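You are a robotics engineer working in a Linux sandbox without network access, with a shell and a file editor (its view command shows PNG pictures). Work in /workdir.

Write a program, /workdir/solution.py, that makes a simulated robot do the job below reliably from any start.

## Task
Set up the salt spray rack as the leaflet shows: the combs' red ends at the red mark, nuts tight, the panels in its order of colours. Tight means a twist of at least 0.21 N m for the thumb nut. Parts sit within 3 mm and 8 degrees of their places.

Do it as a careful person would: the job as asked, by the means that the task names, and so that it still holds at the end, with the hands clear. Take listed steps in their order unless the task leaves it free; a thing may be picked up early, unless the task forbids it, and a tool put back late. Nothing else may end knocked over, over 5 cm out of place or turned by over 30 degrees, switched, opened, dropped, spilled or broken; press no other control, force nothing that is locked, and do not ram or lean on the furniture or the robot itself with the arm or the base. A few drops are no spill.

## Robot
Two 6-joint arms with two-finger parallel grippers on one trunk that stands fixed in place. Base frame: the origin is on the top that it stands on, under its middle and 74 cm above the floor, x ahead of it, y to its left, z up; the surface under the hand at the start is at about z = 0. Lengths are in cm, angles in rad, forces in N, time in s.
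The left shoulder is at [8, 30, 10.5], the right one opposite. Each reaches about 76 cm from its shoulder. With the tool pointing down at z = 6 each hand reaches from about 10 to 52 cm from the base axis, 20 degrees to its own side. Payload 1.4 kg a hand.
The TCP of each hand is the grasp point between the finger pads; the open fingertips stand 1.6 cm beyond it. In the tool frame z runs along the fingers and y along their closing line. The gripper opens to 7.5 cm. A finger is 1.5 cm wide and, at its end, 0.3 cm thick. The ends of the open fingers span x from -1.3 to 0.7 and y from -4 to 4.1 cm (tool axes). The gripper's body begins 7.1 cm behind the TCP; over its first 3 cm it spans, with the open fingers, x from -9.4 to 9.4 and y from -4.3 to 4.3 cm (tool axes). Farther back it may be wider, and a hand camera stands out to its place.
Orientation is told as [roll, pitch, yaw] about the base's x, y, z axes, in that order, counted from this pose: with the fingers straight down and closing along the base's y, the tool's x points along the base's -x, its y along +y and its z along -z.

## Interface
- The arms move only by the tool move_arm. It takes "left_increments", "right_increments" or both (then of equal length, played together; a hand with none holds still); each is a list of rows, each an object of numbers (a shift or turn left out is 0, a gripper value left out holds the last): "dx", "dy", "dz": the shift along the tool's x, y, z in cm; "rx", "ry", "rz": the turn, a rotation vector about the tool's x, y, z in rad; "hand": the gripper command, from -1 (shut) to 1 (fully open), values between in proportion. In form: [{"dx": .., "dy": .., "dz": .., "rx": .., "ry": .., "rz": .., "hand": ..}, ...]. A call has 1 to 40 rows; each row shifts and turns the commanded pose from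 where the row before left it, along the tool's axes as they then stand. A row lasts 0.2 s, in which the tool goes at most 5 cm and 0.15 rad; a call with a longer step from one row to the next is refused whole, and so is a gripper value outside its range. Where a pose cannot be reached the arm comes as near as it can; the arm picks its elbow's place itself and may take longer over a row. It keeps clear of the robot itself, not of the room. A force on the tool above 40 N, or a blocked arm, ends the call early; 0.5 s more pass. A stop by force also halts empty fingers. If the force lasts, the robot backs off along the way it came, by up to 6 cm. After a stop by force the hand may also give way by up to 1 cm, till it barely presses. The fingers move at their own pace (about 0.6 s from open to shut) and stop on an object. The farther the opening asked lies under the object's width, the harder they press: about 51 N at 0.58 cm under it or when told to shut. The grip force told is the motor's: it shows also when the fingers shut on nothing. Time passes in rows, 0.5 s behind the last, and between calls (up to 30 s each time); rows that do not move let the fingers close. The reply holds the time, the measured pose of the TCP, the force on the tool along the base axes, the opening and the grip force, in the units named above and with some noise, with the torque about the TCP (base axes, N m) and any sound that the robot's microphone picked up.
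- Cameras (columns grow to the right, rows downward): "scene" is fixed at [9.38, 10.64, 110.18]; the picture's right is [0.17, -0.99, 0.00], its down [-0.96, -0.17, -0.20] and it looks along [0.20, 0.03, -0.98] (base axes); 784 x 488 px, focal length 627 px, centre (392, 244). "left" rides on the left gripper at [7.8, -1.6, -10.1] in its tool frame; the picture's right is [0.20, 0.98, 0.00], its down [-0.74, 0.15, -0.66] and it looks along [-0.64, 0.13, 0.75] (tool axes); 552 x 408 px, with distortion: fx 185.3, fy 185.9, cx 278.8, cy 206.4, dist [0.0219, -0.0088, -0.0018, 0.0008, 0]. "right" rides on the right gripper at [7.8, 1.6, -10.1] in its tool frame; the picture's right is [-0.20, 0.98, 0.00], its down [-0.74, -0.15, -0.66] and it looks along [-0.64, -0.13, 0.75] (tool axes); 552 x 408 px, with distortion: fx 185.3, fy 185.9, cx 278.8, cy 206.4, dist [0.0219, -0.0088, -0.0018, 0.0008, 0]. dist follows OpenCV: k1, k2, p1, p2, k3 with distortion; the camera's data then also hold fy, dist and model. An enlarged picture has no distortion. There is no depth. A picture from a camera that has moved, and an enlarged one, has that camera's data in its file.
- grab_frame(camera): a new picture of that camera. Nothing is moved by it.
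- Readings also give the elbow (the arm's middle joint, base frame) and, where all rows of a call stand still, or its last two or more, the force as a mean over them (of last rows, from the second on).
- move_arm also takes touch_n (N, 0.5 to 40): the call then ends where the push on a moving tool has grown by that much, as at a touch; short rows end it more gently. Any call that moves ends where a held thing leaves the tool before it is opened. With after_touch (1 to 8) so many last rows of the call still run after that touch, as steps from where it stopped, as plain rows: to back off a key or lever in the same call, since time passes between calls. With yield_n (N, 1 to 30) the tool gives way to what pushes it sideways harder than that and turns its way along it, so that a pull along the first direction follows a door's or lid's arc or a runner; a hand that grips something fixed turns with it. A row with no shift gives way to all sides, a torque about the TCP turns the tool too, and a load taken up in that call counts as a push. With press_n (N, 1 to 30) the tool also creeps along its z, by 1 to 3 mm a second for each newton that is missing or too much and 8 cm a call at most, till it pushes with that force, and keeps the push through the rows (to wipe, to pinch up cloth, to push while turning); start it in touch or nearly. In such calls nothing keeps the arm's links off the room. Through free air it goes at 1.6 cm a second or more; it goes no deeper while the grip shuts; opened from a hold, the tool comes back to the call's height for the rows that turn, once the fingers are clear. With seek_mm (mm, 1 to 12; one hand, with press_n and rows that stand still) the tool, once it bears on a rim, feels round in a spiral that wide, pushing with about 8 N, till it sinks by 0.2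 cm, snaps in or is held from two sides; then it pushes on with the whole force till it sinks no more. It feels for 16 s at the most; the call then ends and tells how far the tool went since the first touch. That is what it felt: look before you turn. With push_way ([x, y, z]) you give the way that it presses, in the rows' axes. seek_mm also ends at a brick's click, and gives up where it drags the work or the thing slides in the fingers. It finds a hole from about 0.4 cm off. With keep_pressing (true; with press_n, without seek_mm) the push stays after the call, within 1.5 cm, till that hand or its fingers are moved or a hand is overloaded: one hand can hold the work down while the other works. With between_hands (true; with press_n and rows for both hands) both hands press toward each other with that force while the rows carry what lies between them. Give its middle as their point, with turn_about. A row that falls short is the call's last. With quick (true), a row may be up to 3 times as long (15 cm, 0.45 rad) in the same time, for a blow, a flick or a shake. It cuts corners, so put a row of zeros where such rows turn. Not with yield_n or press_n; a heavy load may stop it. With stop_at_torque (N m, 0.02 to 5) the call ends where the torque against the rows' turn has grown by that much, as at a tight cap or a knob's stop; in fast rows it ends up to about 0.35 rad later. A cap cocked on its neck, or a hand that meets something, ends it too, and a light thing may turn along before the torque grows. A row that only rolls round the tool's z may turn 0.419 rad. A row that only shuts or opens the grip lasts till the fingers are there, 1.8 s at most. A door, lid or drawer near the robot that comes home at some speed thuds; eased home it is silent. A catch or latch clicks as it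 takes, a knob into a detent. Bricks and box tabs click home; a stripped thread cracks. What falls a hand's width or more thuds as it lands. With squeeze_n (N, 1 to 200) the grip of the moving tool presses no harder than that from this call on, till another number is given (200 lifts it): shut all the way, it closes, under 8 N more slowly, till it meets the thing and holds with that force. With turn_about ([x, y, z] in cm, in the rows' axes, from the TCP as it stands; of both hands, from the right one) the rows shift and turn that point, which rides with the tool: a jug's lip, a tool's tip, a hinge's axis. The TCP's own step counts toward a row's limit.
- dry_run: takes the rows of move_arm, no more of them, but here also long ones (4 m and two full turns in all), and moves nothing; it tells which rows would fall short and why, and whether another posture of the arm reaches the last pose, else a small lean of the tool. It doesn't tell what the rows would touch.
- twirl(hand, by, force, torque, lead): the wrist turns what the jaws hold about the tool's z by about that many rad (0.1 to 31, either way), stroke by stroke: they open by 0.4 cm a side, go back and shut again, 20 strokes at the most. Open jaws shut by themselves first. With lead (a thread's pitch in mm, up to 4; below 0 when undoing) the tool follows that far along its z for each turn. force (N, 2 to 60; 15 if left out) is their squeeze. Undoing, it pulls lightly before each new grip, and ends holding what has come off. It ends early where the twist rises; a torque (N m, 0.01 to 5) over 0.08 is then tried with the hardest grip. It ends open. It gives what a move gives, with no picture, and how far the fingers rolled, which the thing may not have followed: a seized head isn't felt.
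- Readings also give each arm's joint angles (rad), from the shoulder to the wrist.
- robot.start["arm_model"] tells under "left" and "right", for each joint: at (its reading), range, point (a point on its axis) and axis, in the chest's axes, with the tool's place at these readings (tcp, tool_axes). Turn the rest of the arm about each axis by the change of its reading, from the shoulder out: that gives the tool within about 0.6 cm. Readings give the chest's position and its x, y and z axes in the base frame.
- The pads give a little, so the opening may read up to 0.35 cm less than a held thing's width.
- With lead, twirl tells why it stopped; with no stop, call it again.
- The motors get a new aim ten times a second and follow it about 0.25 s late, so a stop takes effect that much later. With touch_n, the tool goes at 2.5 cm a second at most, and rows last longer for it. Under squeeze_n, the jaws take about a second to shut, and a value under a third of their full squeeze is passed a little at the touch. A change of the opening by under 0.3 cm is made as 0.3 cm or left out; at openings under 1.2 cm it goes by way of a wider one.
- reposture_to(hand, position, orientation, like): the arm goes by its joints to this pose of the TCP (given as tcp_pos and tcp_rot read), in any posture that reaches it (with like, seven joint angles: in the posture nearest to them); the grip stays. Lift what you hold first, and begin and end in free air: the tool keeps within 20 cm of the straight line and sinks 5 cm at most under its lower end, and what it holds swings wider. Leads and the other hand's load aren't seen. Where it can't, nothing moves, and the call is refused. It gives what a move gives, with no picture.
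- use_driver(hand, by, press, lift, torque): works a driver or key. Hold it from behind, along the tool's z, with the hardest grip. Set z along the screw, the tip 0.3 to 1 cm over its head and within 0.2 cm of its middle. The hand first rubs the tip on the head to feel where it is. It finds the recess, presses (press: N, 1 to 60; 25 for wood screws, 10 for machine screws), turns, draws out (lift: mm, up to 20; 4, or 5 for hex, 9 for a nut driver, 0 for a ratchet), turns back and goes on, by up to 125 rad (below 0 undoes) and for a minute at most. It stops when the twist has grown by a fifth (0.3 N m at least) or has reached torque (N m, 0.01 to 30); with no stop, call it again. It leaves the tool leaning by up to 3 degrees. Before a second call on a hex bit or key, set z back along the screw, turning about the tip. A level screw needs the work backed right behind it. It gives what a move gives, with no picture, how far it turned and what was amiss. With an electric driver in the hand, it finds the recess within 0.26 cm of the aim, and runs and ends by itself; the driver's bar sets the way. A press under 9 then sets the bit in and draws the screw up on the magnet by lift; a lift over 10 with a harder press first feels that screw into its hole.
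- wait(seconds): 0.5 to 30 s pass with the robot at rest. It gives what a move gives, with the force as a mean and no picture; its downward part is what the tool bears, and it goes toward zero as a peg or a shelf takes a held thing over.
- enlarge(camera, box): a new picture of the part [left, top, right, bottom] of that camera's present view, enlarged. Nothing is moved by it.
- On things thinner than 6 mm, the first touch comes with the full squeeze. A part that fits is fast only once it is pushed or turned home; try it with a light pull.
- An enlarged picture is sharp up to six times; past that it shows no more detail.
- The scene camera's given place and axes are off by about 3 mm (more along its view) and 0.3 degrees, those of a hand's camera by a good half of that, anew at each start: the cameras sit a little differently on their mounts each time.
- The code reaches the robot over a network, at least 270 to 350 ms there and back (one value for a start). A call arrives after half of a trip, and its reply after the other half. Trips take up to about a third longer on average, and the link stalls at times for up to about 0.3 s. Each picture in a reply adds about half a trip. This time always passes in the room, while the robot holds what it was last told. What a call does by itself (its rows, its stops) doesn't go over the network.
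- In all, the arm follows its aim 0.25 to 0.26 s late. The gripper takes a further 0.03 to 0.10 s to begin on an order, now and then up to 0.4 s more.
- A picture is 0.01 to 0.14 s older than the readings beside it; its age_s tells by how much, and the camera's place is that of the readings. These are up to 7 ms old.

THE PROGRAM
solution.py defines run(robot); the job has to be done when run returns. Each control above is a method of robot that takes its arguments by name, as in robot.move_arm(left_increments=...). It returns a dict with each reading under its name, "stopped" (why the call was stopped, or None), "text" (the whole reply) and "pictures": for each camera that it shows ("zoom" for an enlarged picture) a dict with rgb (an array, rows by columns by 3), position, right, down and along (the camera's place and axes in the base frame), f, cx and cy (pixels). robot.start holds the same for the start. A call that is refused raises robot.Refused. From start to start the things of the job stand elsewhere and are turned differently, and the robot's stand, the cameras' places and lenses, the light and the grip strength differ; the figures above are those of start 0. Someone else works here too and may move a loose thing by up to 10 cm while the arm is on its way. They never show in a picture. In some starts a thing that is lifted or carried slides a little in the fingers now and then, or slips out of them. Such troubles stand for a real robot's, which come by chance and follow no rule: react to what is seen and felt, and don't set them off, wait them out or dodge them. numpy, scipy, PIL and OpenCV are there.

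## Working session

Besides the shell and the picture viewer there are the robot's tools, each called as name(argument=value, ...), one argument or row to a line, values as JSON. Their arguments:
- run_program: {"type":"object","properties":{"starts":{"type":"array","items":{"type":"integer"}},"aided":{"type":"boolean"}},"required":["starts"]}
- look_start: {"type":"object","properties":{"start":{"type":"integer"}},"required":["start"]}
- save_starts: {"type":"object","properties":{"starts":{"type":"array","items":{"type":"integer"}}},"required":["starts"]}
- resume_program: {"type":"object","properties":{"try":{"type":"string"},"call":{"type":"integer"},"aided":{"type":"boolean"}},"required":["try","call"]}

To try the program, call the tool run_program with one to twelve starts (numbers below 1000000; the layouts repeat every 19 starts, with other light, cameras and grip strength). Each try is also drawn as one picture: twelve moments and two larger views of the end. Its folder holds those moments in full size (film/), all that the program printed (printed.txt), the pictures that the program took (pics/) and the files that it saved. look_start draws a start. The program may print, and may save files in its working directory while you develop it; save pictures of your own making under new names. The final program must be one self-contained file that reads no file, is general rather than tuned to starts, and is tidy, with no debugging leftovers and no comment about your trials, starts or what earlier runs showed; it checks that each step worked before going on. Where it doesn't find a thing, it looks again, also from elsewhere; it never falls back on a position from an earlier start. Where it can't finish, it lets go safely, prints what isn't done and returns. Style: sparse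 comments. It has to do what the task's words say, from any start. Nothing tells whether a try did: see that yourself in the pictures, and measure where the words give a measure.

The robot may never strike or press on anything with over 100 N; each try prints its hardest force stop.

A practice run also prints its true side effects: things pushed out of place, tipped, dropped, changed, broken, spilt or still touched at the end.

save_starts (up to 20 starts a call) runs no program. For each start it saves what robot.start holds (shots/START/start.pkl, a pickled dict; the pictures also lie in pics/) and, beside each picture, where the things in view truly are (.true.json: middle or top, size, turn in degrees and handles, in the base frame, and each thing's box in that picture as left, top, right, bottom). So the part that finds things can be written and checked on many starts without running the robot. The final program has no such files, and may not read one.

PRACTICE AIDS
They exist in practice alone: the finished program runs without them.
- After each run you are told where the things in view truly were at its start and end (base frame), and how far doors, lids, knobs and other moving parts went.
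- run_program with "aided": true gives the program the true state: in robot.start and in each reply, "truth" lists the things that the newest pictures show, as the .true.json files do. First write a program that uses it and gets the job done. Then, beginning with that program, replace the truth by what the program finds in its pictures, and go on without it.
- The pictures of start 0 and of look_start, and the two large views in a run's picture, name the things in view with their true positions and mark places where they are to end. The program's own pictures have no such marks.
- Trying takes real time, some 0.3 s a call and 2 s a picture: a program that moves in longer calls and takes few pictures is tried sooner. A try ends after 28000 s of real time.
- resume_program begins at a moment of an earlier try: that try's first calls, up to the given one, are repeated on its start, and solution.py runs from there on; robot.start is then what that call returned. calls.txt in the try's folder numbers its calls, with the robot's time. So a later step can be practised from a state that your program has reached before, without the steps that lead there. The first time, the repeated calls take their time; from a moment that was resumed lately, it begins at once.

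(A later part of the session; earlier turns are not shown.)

```bash
cd /workdir; cat src/p7_job.py
```

```text
# ---------------------------------------------------------------- the job

COLOURS = {"red": (0.6, 0, -1.1), "blue": (-0.3, 0.38, -1.0), "green": (-0.55, -0.3, -0.75),
           "gold": (0.1, -0.45, -0.7), "silver": (-0.1, -0.02, -0.7), "black": (-0.05, -0.03, -1.35)}

THREAD, PITCH, TIGHT = 0.7, 0.125, 0.35
NUT_GRIP, NUT_OPENING, NUT_STEP = 2.45, 3.7, 0.13


def name_colours(tints):
    """Gives six tints one name each, or None if that is in doubt."""
    if tints[:, 3].min() < 40:
        return None
    cost = (((tints[:, None, :3] / tints[:, None, 3:] - np.array(list(COLOURS.values()))) * [1, 1, 0.5]) ** 2).sum(2)
    orders = np.array(list(itertools.permutations(range(6))))
    totals = cost[np.arange(6), orders].sum(1)
    best, second = np.argsort(totals)[:2]
    return [list(COLOURS)[i] for i in orders[best]] if totals[second] - totals[best] > 0.06 else None


def around(point, radius):
    return point + box(-radius, radius, -radius, radius, -0.5 * radius, 0.5 * radius)


def moved(shape, A, B):
    corners = np.vstack(shape.corners)
    return norm(apply(A, corners) - apply(B, corners), axis=1).max()


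class Job:
    def __init__(self, robot):
        self.robot, self.world = robot, World(robot)
        self.arms, self.base = self.world.arms, self.world.base
        self.placed, self.order, self.turning = {}, None, None

    # ------------------------------------------------------------ moving

    def travel(self, arm, q):
        for _ in range(4):
            if not arm.synced:
                arm.resync()
            room = Room(self.world, arm)
            try:
                arm.follow(room.paced(room.route(arm.q, q)))
            except Barred:
                continue
            if np.abs(arm.q - q).max() < 2.5 * DEG:
                return
            arm.synced = False
        raise Trouble(f"the {arm.name} arm does not get there")

    def glide(self, arm, poses, step=0.8, learn=False):
        """Moves the tool along straight lines through some poses."""
        rows, last = [], arm.true_tool()
        for pose in poses:
            d = untwist(inv(last) @ pose)
            count = int(max(norm(d[:3]), 12 * norm(d[3:])) / step) + 1
            rows += [blend(last, pose, t) for t in np.arange(1, count + 1) / count]
            last = pose
        Q, room = arm.reach(np.array(rows))
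        if room[-1] < -0.03:
            raise Trouble(f"out of reach of the {arm.name} arm")
        arm.follow(np.clip(Q, LOW, HIGH), learn)

    def stand_off(self, arm, pose, distances):
        """Goes to the first of the poses at these distances that is in reach and clear."""
        Q, room = arm.reach(np.array([pose(d) for d in distances]))
        clear = Room(self.world, arm).clearance(Q, 1.0)
        good = np.flatnonzero((room > 0.01) & (clear >= clear[-1] - 0.05))
        if not len(good):
            raise Trouble(f"out of reach of the {arm.name} arm")
        self.travel(arm, Q[good[0]])
        return distances[good[0]]

    def park(self, arm):
        if np.abs(arm.q - REST).max() > 0.06:
            self.travel(arm, REST)

    # ------------------------------------------------------------ looking

    def look(self, camera, points=None, things=None):
        picture = self.world.shoot(camera, points)
        seen = self.world.review(picture, things)
        if things is None:
            if not self.world.surveyed:
                self.world.measure_table(picture)
            self.world.search_all(picture)
        return seen

    def viewpoint(self, point):
        """An empty arm and joint angles from which its camera sees a point well."""
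        options = []
        for arm in self.arms:
            if not arm.held:
                Q = RNG.uniform([-1.7, -0.9, -0.8, -1.3, -0.7, -1.8], [1.7, 0.9, 1.0, -0.15, 0.7, 1.8], (8000, 6))
                T = arm.true_tool(Q)
                Y = apply(inv(T @ arm.camera.local), point[None])[:, 0]
                U, rise = arm.camera.lens.pixels(Y), unit((T @ arm.camera.local)[:, :3, 3] - point)[:, 2]
                good = (Y[:, 2] > 10) & (np.abs(U - [276, 105]) < [150, 60]).all(1) & (T[:, 2, 3] > 14)
                cost = np.abs(norm(Y, axis=1) - 24) + 15 * np.abs(rise - 0.8) + RNG.uniform(0, 12, len(Q))
                best = np.flatnonzero(good)[np.argsort(cost[good])[:30]]
                if len(best):
                    options += [(cost[i], arm, Q[i]) for i in best[Room(self.world, arm).clearance(Q[best]) > 3]]
        for _, arm, q in sorted(options, key=first):
            pose = arm.true_tool(q) @ arm.camera.local
            if not self.world.cover(arm.camera, pose=pose).hides(apply(inv(pose), point[None] + 3 * UP))[0]:
                return arm, q
        return min(options, key=first)[1:] if options else None

    def look_at(self, point, radius):
        choice = self.viewpoint(point)
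        if choice is None:
            return self.look(self.world.cameras["scene"], around(point, 2 * radius))
        arm, q = choice
        if not self.world.other(arm).held:
            self.park(self.world.other(arm))
        if not arm.held:
            arm.open(OPEN)
        self.travel(arm, q)
        seen = self.look(arm.camera)
        return {**seen, **{t: s for t, s in self.look(arm.camera, around(point, radius)).items() if s is not None}}

    def look_round(self, wanted, tries):
        """Looks from here and there, most of all where little has been seen, till these things are found."""
        world = self.world
        for _ in range(tries):
            unsure = [t for t in wanted if t.known and t.sightings < 2]
            if unsure:
                self.look_at(unsure[0].pose[:3, 3], 10)
            elif all(t.known for t in wanted):
                return
            else:
                odds = world.interest ** 2 * world.over_table(world.cells)
                self.look_at(world.cells[RNG.choice(len(odds), p=odds / odds.sum())], 12)

    def survey(self):
        world, scene = self.world, self.world.cameras["scene"]
        for arm in self.arms:
            arm.resync()
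            arm.follow([arm.q + [0, -0.15, -0.1, 0, 0, 0], REST])
        self.look(scene)
        for y in np.linspace(world.table[0] + 25, world.table[1] - 25, 3):
            self.look(scene, box(5, 58, y - 20, y + 20, 0, 5))
        for arm in self.arms:
            for swing in (-0.85, 0, 0.85):
                q = REST + [swing * arm.side, 0, 0, 0, 0, 0]
                if Room(world, arm).clearance(q)[0] > 2 and (swing <= 0 or abs(world.table[arm.side > 0]) > 60):
                    self.travel(arm, q)
                    self.look(arm.camera)
            self.park(arm)
        self.look_round(world.things, 14)
        world.surveyed = True

    def colour_order(self):
        """Reads the leaflet's row of panels from the red end, and names the panels."""
        world, panels = self.world, self.world.all(PANEL)
        for _ in range(8):
            order, names = name_colours(world.leaflet.tints), name_colours(np.array([p.tints[0] for p in panels]))
            if order and names:
                for panel, name in zip(panels, names):
                    panel.colour = name
                self.order = [panels[names.index(colour)] for colour in order]
                return
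            self.look_round([world.leaflet, world.block], 10)
            thing, point = (world.block, 6 * UP) if order else (world.leaflet, LEAFLET.patches[3][0])
            if thing.known:
                self.look_at(apply(thing.pose, point[None])[0], 10)
        raise Trouble("the colours cannot be told")

    # ------------------------------------------------------------ taking

    def grasp(self, thing, way):
        world, arm, handling = self.world, way.arm, HANDLING[thing.shape]
        approach, planned = handling.twins[way.twin] @ handling.approaches[way.family], thing.pose

        def goal(back):
            return thing.pose @ approach @ shift(z=-back)

        def check(seen):
            if True not in seen and thing.known and not isinstance(thing.parent, Arm):
                world.doubt(thing)
            if True not in seen or not thing.known or moved(thing.shape, planned, thing.pose) > 1.3:
                raise Trouble(f"the {thing} is not where it was")

        def close_look():
            return self.look(arm.camera, around(goal(-1)[:3, 3], 3.5), [thing]).get(thing)

        def settle(back):
            return arm.settle(arm.reach(goal(back))[0], shift(z=0.8), np.array([0.12, 0.09, 0.12, 0.02, 0.03, 0.02]), 4)

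        arm.open(way.opening)
        back = self.stand_off(arm, goal, (7, 5, BACK))
        check([self.look(arm.camera).get(thing), thing.known and close_look()])
        above = goal(BACK)
        try:
            tight = way.opening - handling.spans[way.family] < 1.5
            self.glide(arm, [goal(back - 0.7), goal(2.5 if tight else 1.5)], learn=True)
            check([close_look() is not False])
            if tight:
                settle(2.5)
            self.glide(arm, [goal(0)], 0.5)
            if settle(0) > 4:
                raise Trouble(f"the fingers do not get round the {thing}")
            arm.shut(handling.squeeze)
            if abs(arm.width + 0.1 - handling.widths[way.family]) > 0.45:
                raise Trouble(f"the fingers missed the {thing}")
        except Trouble:
            arm.open(way.opening)
            self.glide(arm, [above])
            raise
        slip = untwist(inv(goal(0)) @ arm.true_tool()) * [1, 0, 1, 0, 1, 0]
        G, thing.last = handling.grips[way.family], thing.pose
        A = adjoint(G @ shift(z=0.8))
        world.put(thing, arm, inv(G @ twist(slip)), A @ spread([0.15, 0.03, 0.15], [1, 2, 1]) @ A.T)
        arm.held, arm.family = thing, way.family

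    def check_hold(self, arm):
        """Makes sure that the part is in the hand, and sees how."""
        thing = arm.held
        for leeway, points in ((1, None), (3, around(arm.true_tool()[:3, 3], 6)), (6, None)):
            if self.world.observe(self.world.shoot(arm.camera, points), thing, leeway):
                return
        raise Trouble(f"the {thing} is not seen in the hand")

    def pick(self, thing, way):
        self.park(self.world.other(way.arm))
        lift = lift_of(thing)
        self.grasp(thing, way)
        self.glide(way.arm, [shift(*lift) @ way.arm.true_tool()], 0.6)
        self.check_hold(way.arm)

    def let_go(self, arm, thing):
        """Opens as wide as there is room for, and draws back."""
        arm.held = None
        poses = arm.true_tool() @ shift(z=-np.array([0, 1, 2, BACK]))
        room, Q = Room(self.world, arm, without=thing), arm.reach(poses)[0]
        width = min(arm.width, HANDLING[thing.shape].widths.max()) + 0.1
        gaps = [gap for gap in (2.8, 2.0, 1.2) if room.clearance(Q, 1.0, width + gap).min() > 0.35]
        arm.open(width + max(gaps, default=LET_GO))
        self.glide(arm, poses[-1:])

    def hand_over(self, thing, pose, way):
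        giver = thing.parent
        self.park(way.arm)
        self.travel(giver, giver.reach(pose)[0])
        self.check_hold(giver)
        self.world.passing = True
        try:
            self.grasp(thing, way)
            self.let_go(giver, thing)
            self.check_hold(way.arm)
        finally:
            self.park(giver if way.arm.held else way.arm)
            self.world.passing = False

    # ------------------------------------------------------------ setting down

    def offset(self, thing, place):
        """A part's pose in its place's frame, turned to the nearest pose that looks the same."""
        M = inv(frame_of(place)) @ thing.pose
        if thing.shape.round:
            return M @ rz(-np.arctan2(M[1, 0] - M[0, 1], M[0, 0] + M[1, 1]))
        return max(M @ np.array(thing.shape.twins), key=np.trace)

    def height(self, thing, place):
        """How far the highest point of a part's underside is above where it belongs."""
        return (apply(self.offset(thing, place), thing.shape.feet) - thing.shape.feet)[:, 2].max()

    def seated(self, thing, place, within=0.25):
        M = self.offset(thing, place)
        if thing.shape is FUNNEL:
            return norm((M @ shift(z=4))[:3, 3] - 4 * UP) < within + 0.25 and norm(untwist(M)[3:]) < 5 * DEG
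        return (norm(M[:2, 3]) < within + (0 if thing.shape is PANEL else 0.15) and norm(untwist(M)[3:]) < 6 * DEG
                and abs(self.height(thing, place)) < within + 0.3 * (M[2, 3] < 0))

    def watch(self, arm, thing, place, width=1.0):
        """Close looks at a part and its seat."""
        things = [place.parent, *self.world.children(place.parent), *([thing] if thing.parent is arm else [])]
        F = frame_of(place) @ shift(z=place.depth)
        spots = {COMB: [(-11, 0, 1, 5), (11, 0, 1, 5)], PANEL: [(0, 0, 1.5, 5)], FUNNEL: [(0, 0, 1.5, 5)]}
        seen = [self.look(arm.camera, around(apply(F, np.array([s[:3]]))[0], width * s[3]), things)
                for s in spots.get(thing.shape, [(0, 0, 0, 4.5)])]
        return any(s.get(thing) for s in seen)

    def steer(self, arm, thing, place, goal, looks):
        """Corrects the arm, and looks again while that takes much, till the part in hand is at its goal."""
        tolerance = HANDLING[thing.shape].tolerance
        for _ in range(max(looks, 1)):
            if looks and not self.watch(arm, thing, place):
                self.check_hold(arm)
            frame = inv(goal()) @ frame_of(place) @ shift(z=(inv(frame_of(place)) @ goal() @ thing.local)[2, 3])
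            error = np.abs(untwist(inv(arm.true_tool() @ frame) @ goal() @ frame) / tolerance).max()
            arm.settle(arm.reach(goal())[0], frame, 0.8 * tolerance)
            if error < 2.5:
                return

    def bring(self, arm, thing, place, twin):
        """Carries a part to just above its seat; returns the tool's pose for any height of the part."""
        def goal(height):
            return frame_of(place) @ shift(z=height) @ twin @ inv(thing.local)

        self.park(self.world.other(arm))
        planned = frame_of(place)
        above = self.stand_off(arm, goal, place.depth + np.array([4, 2.5, 1.2]))
        seen = self.look(arm.camera)
        if not seen.get(thing):
            self.check_hold(arm)
        if place.parent:
            if not place.parent.known or seen.get(place.parent) is False or moved(thing.shape, planned, frame_of(place)) > 1.3:
                raise Trouble(f"the {place.parent} is not where it was")
            self.watch(arm, thing, place, 1 if thing.shape is COMB else 1.8)
        self.glide(arm, [goal(above - 0.5), goal(place.depth + 0.55)], 0.6, learn=True)
        return goal

    def set_down(self, thing, place, twin):
        arm, world = thing.parent, self.world
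        self.glide(arm, [self.bring(arm, thing, place, twin)(-0.15)], 0.3)
        pose = frame_of(place) @ twin
        pose[:2, 3] = thing.pose[:2, 3]
        world.put(thing, None, pose, world.on_table(thing.shape, pose, 0.3, 2))
        arm.relax()
< truncated lines 324-332 >
...each(shift(*(aim + lead)) @ goal(place.depth))[0]
            return arm.true_tool(q - arm.lowering(q, feet, 0.3))

        for attempt in range(12):
            self.steer(arm, thing, place, hover, 0 if attempt % 3 else 4)
            start, axes = arm.q, frame_of(place)[:3, :3]
            drop = self.offset(thing, place)[2, 3] - place.depth + 0.75
            arm.follow([start + arm.lowering(start, feet.mean(0)[None], drop)], learn=False)
            short = self.height(thing, place) - place.depth
            if short < (-0.33 if thing.shape is CYLINDER else -0.17):
                return
            lead = np.clip(lead - 0.5 * axes[:, :2] @ (self.offset(thing, place)[:2, 3] - aim @ axes[:, :2]), -0.15, 0.15)
            # The camera judges distance worst, so a touch at the wrong height tells of an error along its view.
            sight = unit(apply(arm.true_tool(), feet).mean(0) - arm.camera.pose[:3, 3])
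            bias = 0.5 * (bias + sight * np.clip(short, -0.1, 0.15) / min(sight @ axes[:, 2], -0.6))
            aim = bias + axes[:, :2] @ RNG.normal(size=2) * min(0.03 * attempt, 0.12)
            arm.follow([start], learn=False)
        raise Trouble(f"the {thing} does not go into its place")

    def push_home(self, arm, thing, place, goal):
        """Goes down step by step as long as the part follows; True if it ends in its seat."""
        slides = thing.shape is PANEL
        across = shift(*frame_of(place)[:3, :2] @ (np.clip(self.offset(thing, place)[:2, 3], -0.1, 0.1) * [1, not slides]))
        lowest = 0.25 if slides else -0.3
        for step in itertools.count(0.9, 0.4):
            height = self.offset(thing, place)[2, 3]
            self.glide(arm, [across @ goal(max(height - step, lowest))], 0.3)
            if height - step < lowest or self.offset(thing, place)[2, 3] > height - 0.25:
                break
        if slides and self.offset(thing, place)[2, 3] < 1:
            self.line_up(arm, thing, place, lambda: across @ goal(lowest))
        for further in (0.7, 0):
            self.world.loosen(thing, 0.1 * self.world.slack(thing))
            arm.travel += 0.1
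            self.watch(arm, thing, place)
            if self.seated(thing, place):
                return True
            if further:
                self.glide(arm, [across @ goal(max(self.offset(thing, place)[2, 3] - 1.2, -further))], 0.3)
        return False

    def line_up(self, arm, panel, slot, goal):
        """Slides a panel to the middle of its slot, just off the bottom, and sets it down."""
        for attempt in range(5):
            self.watch(arm, panel, slot)
            if abs(self.offset(panel, slot)[1, 3]) < 0.07 + 0.02 * attempt:
                break
            arm.settle(arm.reach(goal())[0], panel.local, np.array([0.2, 0.05, 0.15, DEG, 2 * DEG, 2 * DEG]), 5)
        drop = max(self.offset(panel, slot)[2, 3], 0) + 0.15
        arm.follow([arm.q + arm.lowering(arm.q, panel.local[None, :3, 3], drop)], learn=False)

    def insert(self, thing, place, twin):
        arm = thing.parent
        goal = self.bring(arm, thing, place, twin)
        try:
            for _ in range(3):
                self.enter(arm, thing, place, goal)
                if self.push_home(arm, thing, place, goal):
                    return self.leave(arm, thing, place)
                self.draw_out(arm, thing, place, 0.5)
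            raise Trouble(f"the {thing} does not go down in its place")
        except Trouble:
            if arm.held:
                self.draw_out(arm, thing, place, 1.2)
            raise

    def draw_out(self, arm, thing, place, clear):
        rise = place.depth + clear - self.offset(thing, place)[2, 3]
        self.glide(arm, [shift(*frame_of(place)[:3, 2] * rise) @ arm.true_tool()], 0.4)

    def leave(self, arm, thing, place):
        world = self.world
        arm.relax()
        world.attach(thing, place.parent)
        if thing.shape is PANEL:
            lean = 2.8 * DEG * (place.parent is self.base)  # it leans on by the play of its slot
            pose = place.pose @ shift(-lean, self.offset(thing, place)[1, 3]) @ ry(lean)
            world.put(thing, place.parent, pose, spread([0.05, 0.08, 0.04], [0.3, 0.7, 0.4]))
        else:
            world.loosen(thing, spread(0.06, {COMB: 0.2, FUNNEL: 3}.get(thing.shape, 1.5)))
        if thing.shape is NUT:
            arm.held, self.turning = None, (arm, thing)
            return
        self.let_go(arm, thing)
        if not self.watch(arm, thing, place) and not self.find_again(arm, thing):
            world.forget(thing)
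            raise Trouble(f"the {thing} is not seen in its place")

    def find_again(self, arm, thing):
        """Seeks a part around its supposed place, with ever more leeway."""
        middle = apply(thing.pose, thing.shape.balls[:, :3]).mean(0)
        pictures = [self.world.shoot(arm.camera, points) for points in (None, around(middle, 8))]
        return any(self.world.observe(picture, thing, leeway) for leeway in (1, 4, 10) for picture in pictures)

    # ------------------------------------------------------------ nuts

    def sweep(self, arm, nut, place):
        """The turns about the stud, in clockwise order, through which the hand is clear down to the last stroke."""
        angles = np.arange(0, 2 * np.pi, NUT_STEP)
        Q, room = arm.reach(frame_of(place) @ shift(z=NUT_GRIP - THREAD) @ rz(angles) @ DOWN)
        clear = Room(self.world, arm, without=nut, partner=REST).clearance(Q, 1.0, NUT_OPENING)
        order = np.argsort(-Q[:, 5])
        good = ((room > 0.04) & (clear > 0.02))[order]
        runs = [run for run in np.split(np.arange(len(order)), np.flatnonzero(np.diff(good)) + 1) if good[run[0]]]
        return angles[order[max(runs, key=len)]] if runs else []

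    def twist_on(self, arm, Q, friction):
        """One stroke, in small steps from the first resistance on; returns the twist and how far it turned."""
        start = arm.q
        try:
            arm.follow(Q[1:], learn=False, stop_at_torque=0.15)
        except Stopped:
            if arm.width < 2:
                raise
        twists = [0.0, arm.torque[2] - friction]
        for q in Q[Q[:, 5] < arm.q[5] - 0.5 * NUT_STEP]:
            if np.mean(twists[-2:]) >= TIGHT:
                break
            arm.follow([q], learn=False)
            twists.append(arm.torque[2] - friction)
        return np.mean(twists[-2:]), start[5] - arm.q[5]

    def free_nut(self):
        if self.turning:
            self.let_go(*self.turning)
            self.turning = None

    def tighten(self, nut, place):
        def grips(angles, lower=0.0):
            return frame_of(place) @ shift(z=self.offset(nut, place)[2, 3] + NUT_GRIP - lower) @ rz(angles) @ DOWN

        def near(arm):
            return self.turning == (arm, nut)

        arm, angles = max(((a, self.sweep(a, nut, place)) for a in self.arms), key=lambda s: len(s[1]) + 15 * near(s[0]) * (len(s[1]) > 6))
        if len(angles) < 4:
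            raise Trouble("there is no room to turn the nut")
        if not near(arm) or np.abs(arm.reach(grips(angles))[0] - arm.q).max(1).min() > 0.15:
            self.free_nut()
        arm.open(NUT_OPENING)
        if not self.turning:
            self.park(self.world.other(arm))
            self.stand_off(arm, lambda back: grips(angles[-1], -back), (BACK, 2.0))
            self.look(arm.camera)
            self.watch(arm, nut, place)
            self.glide(arm, [grips(angles[-1])], 0.5)
        total, frictions, self.turning = 0.0, [0.12], (arm, nut)
        for stroke in itertools.count():
            if not arm.synced:
                arm.resync()
            Q = arm.reach(grips(angles, -0.1))[0]
            arm.follow(Q[max(np.abs(Q - arm.q).max(1).argmin(), 1)::-1], learn=False)
            frictions.append(-arm.torque[2])
            if stroke % 3 == 0:
                self.world.loosen(nut, spread([0.02, 0.02, 0.1], 0.3))
                self.watch(arm, nut, place)
            arm.settle(arm.reach(grips(angles[0]))[0], shift(z=1.3), np.array([0.15, 0.2, 0.15, 0.03, 0.03, 0.1]), 4)
            arm.shut(200)
            if abs(arm.width - 2.7) > 0.3:
                raise Trouble("the fingers missed the nut")
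            caught = self.offset(nut, place)[2, 3] < -0.3 and total < 45
            twist, turned = self.twist_on(arm, arm.reach(grips(angles, 0 if caught else 0.15))[0], max(np.median(frictions), 0.1))
            total += turned
            nut.local = shift(z=-min(turned * PITCH / (2 * np.pi), max(self.offset(nut, place)[2, 3] + THREAD, 0))) @ nut.local
            arm.relax(NUT_OPENING)
            if twist >= TIGHT or total > 70:
                break
        self.free_nut()
        self.world.loosen(nut, spread([0.02, 0.02, 0.15], 0.3))
        self.watch(arm, nut, place)
        if twist < TIGHT or self.offset(nut, place)[2, 3] > 0.3 - THREAD:
            raise Trouble("the nut is not tight on its bar")

    # ------------------------------------------------------------ the steps

    def sits(self, thing, place):
        if not thing.known or isinstance(thing.parent, Arm):
            return False
        if thing.shape is NUT:
            return norm(self.offset(thing, place)[:2, 3]) < 0.4 and -1 < self.offset(thing, place)[2, 3] < 0.4
        return self.seated(thing, place, 0.22 if thing.shape is PANEL else 0.3)

    def advance(self, parts, place, chance):
        """Makes the next move that brings one of some equal parts nearer to a place."""
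        self.free_nut()
        self.look_round([self.base], 10)
        if not any(t.known for t in parts):
            self.look_round(parts, 10)
        if not self.base.known or not any(t.known for t in parts):
            raise Trouble(f"the base or a {parts[0]} is not found")
        thing, plan = next_move(self.world, parts, place, list(self.placed), chance)
        if not plan:
            raise Trouble(f"no way to bring the {thing} to its place")
        self.carry_out(thing, plan)

    def carry_out(self, thing, plan):
        _, way, (where, how) = plan
        if not isinstance(thing.parent, Arm):
            self.pick(thing, way)
        elif isinstance(how, Way):
            self.hand_over(thing, where, how)
        elif where.parent:
            self.insert(thing, where, how)
        else:
            self.set_down(thing, where, how)

    def put_aside(self):
        for arm in self.arms:
            if arm.held and (plan := Planner(self.world, arm.held, 0.5).aside(arm.held.last[:3, 3])):
                self.carry_out(arm.held, plan)

    def deliver(self, parts, place):
        troubles = 0
        for move in range(30):
            try:
                for thing in parts:
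                    if self.sits(thing, place):
                        if thing.shape is NUT:
                            self.tighten(thing, place)
                        self.placed[thing] = place
                        return
                if troubles > 2:
                    troubles = 0
                    self.put_aside()
                self.advance(parts, place, 0.2 + 0.3 * max(move - 1, 0))
            except Trouble as trouble:
                print("trying anew:", trouble)
                self.recover()
                troubles = troubles + 1 if any(arm.held for arm in self.arms) else 0
        raise Trouble(f"a {parts[0]} could not be put in its place")

    def recover(self):
        """Finds out what the hands still hold, and looks for what is lost."""
        for _ in range(3):
            try:
                self.free_nut()
                for arm in self.arms:
                    thing = arm.held
                    if thing and thing.parent is not arm:
                        self.let_go(arm, thing)
                    elif thing and not self.holds(arm):
                        print(f"the {thing} has left the hand")
                        arm.held = None
                        self.world.forget(thing)
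                        self.look(arm.camera)
                if not all(t.known for t in self.world.things):
                    self.look(self.world.cameras["scene"])
                    self.look_round([t for t in self.world.things if t.last is not None], 3)
                return
            except Trouble as trouble:
                print("trying anew:", trouble)

    def holds(self, arm):
        arm.play([arm.command])
        return arm.width > max(HANDLING[arm.held.shape].widths[arm.family] - 0.6, 0.04)

    def fit_all(self, shape):
        for pose in SEATS[shape]:
            if not any(np.allclose(p.pose, pose) for p in self.placed.values()):
                self.deliver([t for t in self.world.all(shape) if t not in self.placed], Place(self.base, pose, HANDLING[shape].depth))

    def fit_panels(self):
        """Fills the slots from the far end, but leaves for later a panel that is hard to get at."""
        while waiting := [(p, Slot(self.world, x)) for p, x in zip(self.order, SLOTS) if p not in self.placed]:
            options = []
            for panel, slot in waiting[::-1]:
                plan = panel.known and self.base.known and Planner(self.world, panel, 0.2).plan(slot)
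                options.append((plan[0] if plan else np.inf, panel, slot))
                if options[-1][0] < 6:
                    break
            _, panel, slot = min(options, key=first)
            self.deliver([panel], slot)

    def inspect(self):
        """Looks at the rack from here and there, and strikes off the parts that do not sit well."""
        for x in (-6, 6):
            self.look_at(apply(self.base.pose, np.array([[x, -1, 5]]))[0], 12)
        for thing, place in list(self.placed.items()):
            if thing.shape in (PANEL, FUNNEL) and not self.sits(thing, place):
                print(f"the {thing} does not sit well")
                del self.placed[thing]

    def missing(self):
        return [t for t in self.world.things if t.shape in HANDLING and not (t in self.placed and self.sits(t, self.placed[t]))]

    def work(self):
        if not self.world.surveyed:
            self.survey()
        if not self.order:
            self.colour_order()
        for _ in range(3):
            for shape in (COMB, BAR, NUT):
                self.fit_all(shape)
            self.fit_panels()
            for shape in (CYLINDER, FUNNEL):
                self.fit_all(shape)
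            self.inspect()
            if all(t in self.placed for t in self.missing()):
                return

    def stand_down(self):
        for _ in range(3):
            try:
                self.put_aside()
                for arm in self.arms:
                    self.park(arm)
                return
            except Trouble:
                self.recover()


def run(robot):
    job = Job(robot)
    try:
        job.work()
    except Trouble as trouble:
        print("giving up:", trouble)
    job.stand_down()
    print("not done: " + ", ".join(map(str, job.missing())) if job.missing() else "the rack is set up")
```

```bash
cd /workdir; sed -n 318,340p src/p7_job.py; cat src/p0_geom.py src/p1_arm.py
```

```text
        arm, world = thing.parent, self.world
        self.glide(arm, [self.bring(arm, thing, place, twin)(-0.15)], 0.3)
        pose = frame_of(place) @ twin
        pose[:2, 3] = thing.pose[:2, 3]
        world.put(thing, None, pose, world.on_table(thing.shape, pose, 0.3, 2))
        arm.relax()
        self.let_go(arm, thing)
        self.look(arm.camera)

    def enter(self, arm, thing, place, goal):
        """Feels for the seat's mouth, aiming anew by the place and the height of each touch."""
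        feet, (bias, aim, lead) = apply(thing.local, thing.shape.feet), np.zeros((3, 3))

        def hover():
            q = arm.reach(shift(*(aim + lead)) @ goal(place.depth))[0]
            return arm.true_tool(q - arm.lowering(q, feet, 0.3))

        for attempt in range(12):
            self.steer(arm, thing, place, hover, 0 if attempt % 3 else 4)
            start, axes = arm.q, frame_of(place)[:3, :3]
            drop = self.offset(thing, place)[2, 3] - place.depth + 0.75
            arm.follow([start + arm.lowering(start, feet.mean(0)[None], drop)], learn=False)
            short = self.height(thing, place) - place.depth
"""Sets up the salt spray rack as its leaflet shows. Lengths are in cm, angles in rad."""
import itertools
import re
from collections import namedtuple

import cv2
import numpy as np
from numpy.linalg import inv, norm
from scipy.linalg import block_diag
from scipy.ndimage import gaussian_filter1d
from scipy.sparse.csgraph import dijkstra
from scipy.spatial import ConvexHull
from scipy.spatial.transform import Rotation

DEG = np.pi / 180
UP = np.array([0.0, 0.0, 1.0])
RNG = np.random.default_rng(0)


class Trouble(Exception):
    """A step did not work and has to be tried anew."""


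class Stopped(Trouble):
    """The robot ended a move early."""


class Barred(Trouble):
    """The robot would keep from a move, to stay clear of itself."""


# ---------------------------------------------------------------- geometry

def turn(axis, angle):
    c, s = np.cos(angle), np.sin(angle)
    i, j = (axis + 1) % 3, (axis + 2) % 3
    T = np.tile(np.eye(4), np.shape(angle) + (1, 1))
    T[..., i, i], T[..., i, j], T[..., j, i], T[..., j, j] = c, -s, s, c
    return T


def rx(angle):
    return turn(0, angle)


def ry(angle):
    return turn(1, angle)


def rz(angle):
    return turn(2, angle)


def shift(x=0.0, y=0.0, z=0.0):
    p = np.stack(np.broadcast_arrays(x, y, z), -1)
    T = np.tile(np.eye(4), p.shape[:-1] + (1, 1))
    T[..., :3, 3] = p
    return T


def apply(T, X):
    return X @ np.swapaxes(T[..., :3, :3], -1, -2) + T[..., None, :3, 3]


def twist(d):
    T = shift(*d[:3])
    T[:3, :3] = Rotation.from_rotvec(d[3:]).as_matrix()
    return T


def untwist(T):
    return np.r_[T[:3, 3], Rotation.from_matrix(T[:3, :3]).as_rotvec()]


def adjoint(T):
    R, A = T[:3, :3], np.zeros((6, 6))
    A[:3, :3] = A[3:, 3:] = R
    A[:3, 3:] = np.cross(T[:3, 3], R.T).T
    return A


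def blend(A, B, t):
    return A @ twist(t * untwist(inv(A) @ B))


def spread(shifts, turns):
    return np.diag(np.r_[np.ones(3) * shifts, np.ones(3) * turns * DEG] ** 2)


def unit(v):
    return v / np.maximum(norm(v, axis=-1, keepdims=True), 1e-9)


def ramp(x, low, high):
    return np.clip((x - low) / (high - low), 0, 1)


# ---------------------------------------------------------------- arms

DOWN = ry(np.pi)
LINKS = [(2, 0, 0), (0, 0, 26.4), (24.5, 0, 6), (0, 0, -7.4), (0, 0, 0)]
AXES = [2, 1, 1, 1, 0, 2]
FLANGE = shift(-4.4, 0, -16.63) @ DOWN
LOW = np.array([-2.4, -1.45, -1.4, -3.0, -1.4, -1.98])
HIGH = np.array([2.4, 1.98, 1.41, -0.09, 1.4, 1.98])
FRICTION = np.array([0.55, 1.1, 0.9, 0.95, 0.75, 0.8]) * DEG
LEVERS = np.array([32.0, 35, 30, 22, 15, 9])
OPEN = 7.5
REST = np.array([0, -0.5, 0.15, -0.14, 0, 0])


class Arm:
    def __init__(self, robot, name):
        self.robot, self.name = robot, name
        self.side = 1 if name == "left" else -1
        self.root = np.array([6.0, 30.0 * self.side, 10.5])
        self.held = self.family = None
        self.travel, self.errors = np.zeros(6), np.zeros(24)
        self.q = None
        self.read(robot.start)
        self.command, self.synced, self.barred = self.q.copy(), False, []
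        self.lag_fit = np.zeros((6, 4))
        self.lag_fit[:, 1] = FRICTION
        self.lag_cov = np.tile(np.diag([0.15, 0.3, 0.5, 0.4]) ** 2 * DEG ** 2, (6, 1, 1))
        self.boost = np.zeros((2, 6))

    def frames(self, q):
        F = [shift(*self.root) @ rz(q[..., 0])]
        for j, link in enumerate(LINKS, 1):
            F.append(F[-1] @ shift(*link) @ turn(AXES[j], q[..., j]))
        return np.stack(F + [F[-1] @ FLANGE], -3)

    def tool(self, q):
        return self.frames(q)[..., 6, :, :]

    def jacobian(self, q):
        """Twist of the tool, in its own axes, for each joint."""
        F = inv(self.tool(q)) @ self.frames(q)[:6]
        axes = F[np.arange(6), :3, AXES]
        return np.vstack([np.cross(F[:, :3, 3], axes).T, axes.T])

    def solve(self, T):
        W = T @ inv(FLANGE)
        w = W[..., :3, 3] - self.root
        swing = np.arctan2(w[..., 1], w[..., 0])
        M = rz(-swing) @ W
        pitch = np.arctan2(M[..., 0, 2], M[..., 2, 2])
        pitch = np.where(pitch > 2.2, pitch - 2 * np.pi, pitch)
        lean, roll = -np.arcsin(np.clip(M[..., 1, 2], -1, 1)), np.arctan2(M[..., 1, 0], M[..., 1, 1])
        r, z = np.hypot(w[..., 0], w[..., 1]) - 2 + 7.4 * np.sin(pitch), w[..., 2] + 7.4 * np.cos(pitch)
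        upper, fore = 26.4, np.hypot(24.5, 6)
        bend = np.arccos(np.clip((r * r + z * z - upper ** 2 - fore ** 2) / (2 * upper * fore), -1, 1))
        shoulder = np.arctan2(r, z) - np.arctan2(fore * np.sin(bend), upper + fore * np.cos(bend))
        elbow = bend - np.arctan2(24.5, 6)
        q = np.stack([swing, shoulder, elbow, pitch - shoulder - elbow, lean, roll], -1)
        return q, np.minimum(bend - 0.45, (np.hypot(w[..., 0], w[..., 1]) - 6) / 20)

    @staticmethod
    def loads(q):
        """Rough gravity moment on each joint, 1 being a large one."""
        level, pitch = q[..., 1] + q[..., 2], q[..., 1:4].sum(-1)
        wrist = -0.8 * np.sin(pitch)
        elbow = 0.82 * np.cos(level) + 0.2 * np.sin(level) + 0.5 * wrist
        side = -0.35 * np.sin(q[..., 4]) * np.cos(pitch)
        return np.stack([0 * side, 0.88 * np.sin(q[..., 1]) + 0.6 * elbow, elbow, wrist, side, 0 * side], -1)

    def true_angles(self, q):
        offset, sag, play, _ = self.errors.reshape(4, 6)
        return q + offset + play + sag * self.loads(q)

    def mounting(self):
        return shift(*self.root) @ twist(self.errors[18:]) @ shift(*-self.root)

    def true_frames(self, q):
        return self.mounting() @ self.frames(self.true_angles(q))

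    def true_tool(self, q=None):
        return self.true_frames(self.q if q is None else q)[..., 6, :, :]

    def reach(self, T):
        """Readings at which the tool truly has these poses, and how far inside the limits they lie."""
        true, room = self.solve(inv(self.mounting()) @ T)
        q = 2 * true - self.true_angles(true)
        q += true - self.true_angles(q)
        return q, np.where(self.bars(q), -1, np.minimum(room, np.minimum(q - LOW, HIGH - q).min(-1)))

    def bars(self, Q):
        """Which postures are close to one that the robot has kept from."""
        close = np.zeros(Q.shape[:-1], bool)
        for q in self.barred:
            close |= norm((Q - q) * LEVERS, axis=-1) < min(3.0, 0.7 * norm((self.q - q) * LEVERS))
        return close

    def read(self, reply):
        n, s = self.name, self.side
        a = self.angles = list(reply[n + "_joint angles"])
        q = np.array([-s * a[0], a[1], a[3] - np.pi / 2, a[4] - np.pi / 2, s * (a[5] - np.pi / 2), s * a[6]])
        roll, pitch, yaw = reply[n + "_tcp_rot"]
        T = shift(*reply[n + "_tcp_pos"]) @ rz(yaw) @ ry(pitch) @ rx(roll) @ DOWN
        self.note(q, T)
        self.width = reply[n + "_width"]
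        self.force, self.torque = np.array(reply[n + "_force"]), np.array(reply[n + "_ft_torque"])

    def note(self, q, T):
        weight = np.array([80.0] * 3 + [1100.0] * 3)
        J = self.jacobian(q) * weight[:, None]
        q = q + np.linalg.solve(J.T @ J + 1e6 * np.eye(6), J.T @ (untwist(inv(self.tool(q)) @ T) * weight))
        if self.q is not None:
            self.travel += np.abs(q - self.q)
        self.q = q

    def lag_terms(self, q, way):
        load = self.loads(q)
        return np.stack([np.ones(6), way * np.ones(6), load, np.abs(load) * way], 1)

    def lag(self, q, way):
        """How far the command must lead each joint to move it that way (0: to leave it at rest)."""
        return (self.lag_terms(q, way) * self.lag_fit).sum(1)

    def learn_lag(self, way, moved):
        terms = self.lag_terms(self.q, way)
        for j in np.flatnonzero(moved):
            P = self.lag_cov[j] + np.diag([0.03, 0.03, 0, 0]) ** 2 * DEG ** 2
            gain = P @ terms[j] / (terms[j] @ P @ terms[j] + (0.18 * DEG) ** 2)
            miss = self.command[j] - self.q[j] - terms[j] @ self.lag_fit[j]
            self.lag_fit[j] += gain * np.clip(miss, -DEG, DEG)
            self.lag_cov[j] = P - np.outer(gain, terms[j] @ P)

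    def play(self, commands, opening=None, **options):
        """Sends joint commands as rows; raises Stopped if the robot ends them early."""
        steps, last = [], self.command
        for goal in np.clip(commands, LOW - 0.04, HIGH + 0.04):
            for n in itertools.count(1):
                Q = np.linspace(last, goal, n + 1)
                T = self.tool(Q)
                D = np.array([untwist(d) for d in inv(T[:-1]) @ T[1:]])
                if norm(D[:, :3], axis=1).max() < 4.5 and norm(D[:, 3:], axis=1).max() < 0.145:
                    break
            steps += zip(Q[1:], D)
            last = goal
        for i in range(0, len(steps), 40):
            Q, D = zip(*steps[i:i + 40])
            rows = [dict(zip(("dx", "dy", "dz", "rx", "ry", "rz"), map(float, d))) for d in D]
            if np.abs(Q - self.command).max() > 3 * DEG:
                self.rehearse(rows, Q)
            if opening is not None:
                rows[0]["hand"] = float(np.clip(2 * opening / OPEN - 1, -1, 1))
            reply = self.robot.move_arm(**{self.name + "_increments": rows}, **options)
            self.read(reply)
            self.command = Q[-1]
            if reply["stopped"]:
                self.command, self.synced = self.q.copy(), False
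                raise Stopped(f"the {self.name} arm was stopped: {reply['stopped']}")

    def rehearse(self, rows, Q):
        short = re.search(r"fall short: row (\d+)", self.robot.dry_run(**{self.name + "_increments": rows})["text"])
        if short:
            self.barred = self.barred[-7:] + [Q[min(int(short[1]), len(Q) - 1)]]
            raise Barred(f"the {self.name} arm would fall short")

    def open(self, opening):
        self.play([self.command], min(opening, OPEN))

    def shut(self, squeeze):
        self.play([self.command], 0, squeeze_n=squeeze)

    def resync(self):
        """Makes the commanded pose known again by naming the present one."""
        q = np.clip(self.q + self.lag(self.q, 0), LOW - 0.04, HIGH + 0.04)
        T = self.tool(q)
        turns = Rotation.from_matrix((T @ DOWN)[:3, :3]).as_euler("xyz")
        try:
            self.read(self.robot.reposture_to(hand=self.name, position=T[:3, 3].tolist(), orientation=turns.tolist(),
                                              like=self.angles))
            self.command, self.synced = q, True
        except self.robot.Refused:
            self.synced = False

    def follow(self, path, learn=True, **options):
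        """Runs along joint waypoints, leading each joint by its friction and easing into the end."""
        path = list(np.vstack([self.q, path]))
        while np.abs(path[-1] - path[-2]).max() > 0.7 * DEG:
            path.insert(-1, 0.35 * path[-2] + 0.65 * path[-1])
        way, run, commands = np.zeros(6), np.zeros(6), []
        for before, after in zip(path, path[1:]):
            step = after - before
            run = np.where(step * run < 0, step, run + step)
            new = np.clip(run / (0.25 * DEG), -1, 1)
            if np.abs(new - way).max() > 0.8:
                commands.append(before + self.lag(before, new))
            way = new
            commands.append(after + self.lag(after, way))
        self.play(commands, **options)
        if learn and np.abs(self.q - path[-1]).max() < 2.5 * DEG:
            self.learn_lag(way, np.abs(run) > 1.2 * DEG)

    def relax(self, opening=None):
        self.play([self.q + self.lag(self.q, 0)], opening)

    def lowering(self, q, points, depth):
        """A turn of the shoulder alone that lowers some points of the tool; one joint cannot stray sideways."""
        levers = apply(inv(self.frames(q)[0]) @ self.tool(q), points)[:, 0] - LINKS[0][0]
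        return np.eye(6)[1] * depth / max(levers.min(), 0.6 * levers.mean())

    def nudge(self, change):
        """Moves joints by fractions of a degree with short pulses."""
        q, way = self.q, np.sign(change) * (np.abs(change) > 0.03 * DEG)
        slot = ((way > 0).astype(int), np.arange(6))
        pulse = q + self.lag(q, way) + way * (self.boost[slot] + 1.4 * np.abs(change))
        self.play([pulse, pulse, q + change + self.lag(q, 0)])
        short = np.abs(way) * (change - (self.q - q)) * way
        self.boost[slot] = np.clip(self.boost[slot] + 0.9 * np.clip(short, -0.4 * DEG, 0.3 * DEG), -0.6 * DEG, 0.9 * DEG)

    def settle(self, goal, frame, tolerance, tries=8):
        """Brings a frame that rides on the tool within tolerance of where the goal angles put it."""
        target = self.tool(goal) @ frame
        for attempt in range(tries + 1):
            error = untwist(inv(self.tool(self.q) @ frame) @ target) / tolerance
            if np.abs(error).max() < 1 or attempt == tries:
                return np.abs(error).max()
            J = adjoint(inv(frame)) @ self.jacobian(self.q) / tolerance[:, None]
            for joints in ([3, 4, 5], [0, 3, 4, 5], [0, 1, 3, 4, 5], [0, 2, 3, 4, 5], [0, 1, 2, 3, 4, 5]):
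                change = np.zeros(6)
                A = J[:, joints]
                change[joints] = np.linalg.solve(A.T @ A + np.eye(len(joints)) * (0.3 / DEG) ** 2, A.T @ error)
                if np.abs(error - J @ change).max() < 0.65:
                    break
            if np.abs(change).max() > 1.0 * DEG:
                self.follow([self.q + change])
            else:
                self.nudge(change)
```

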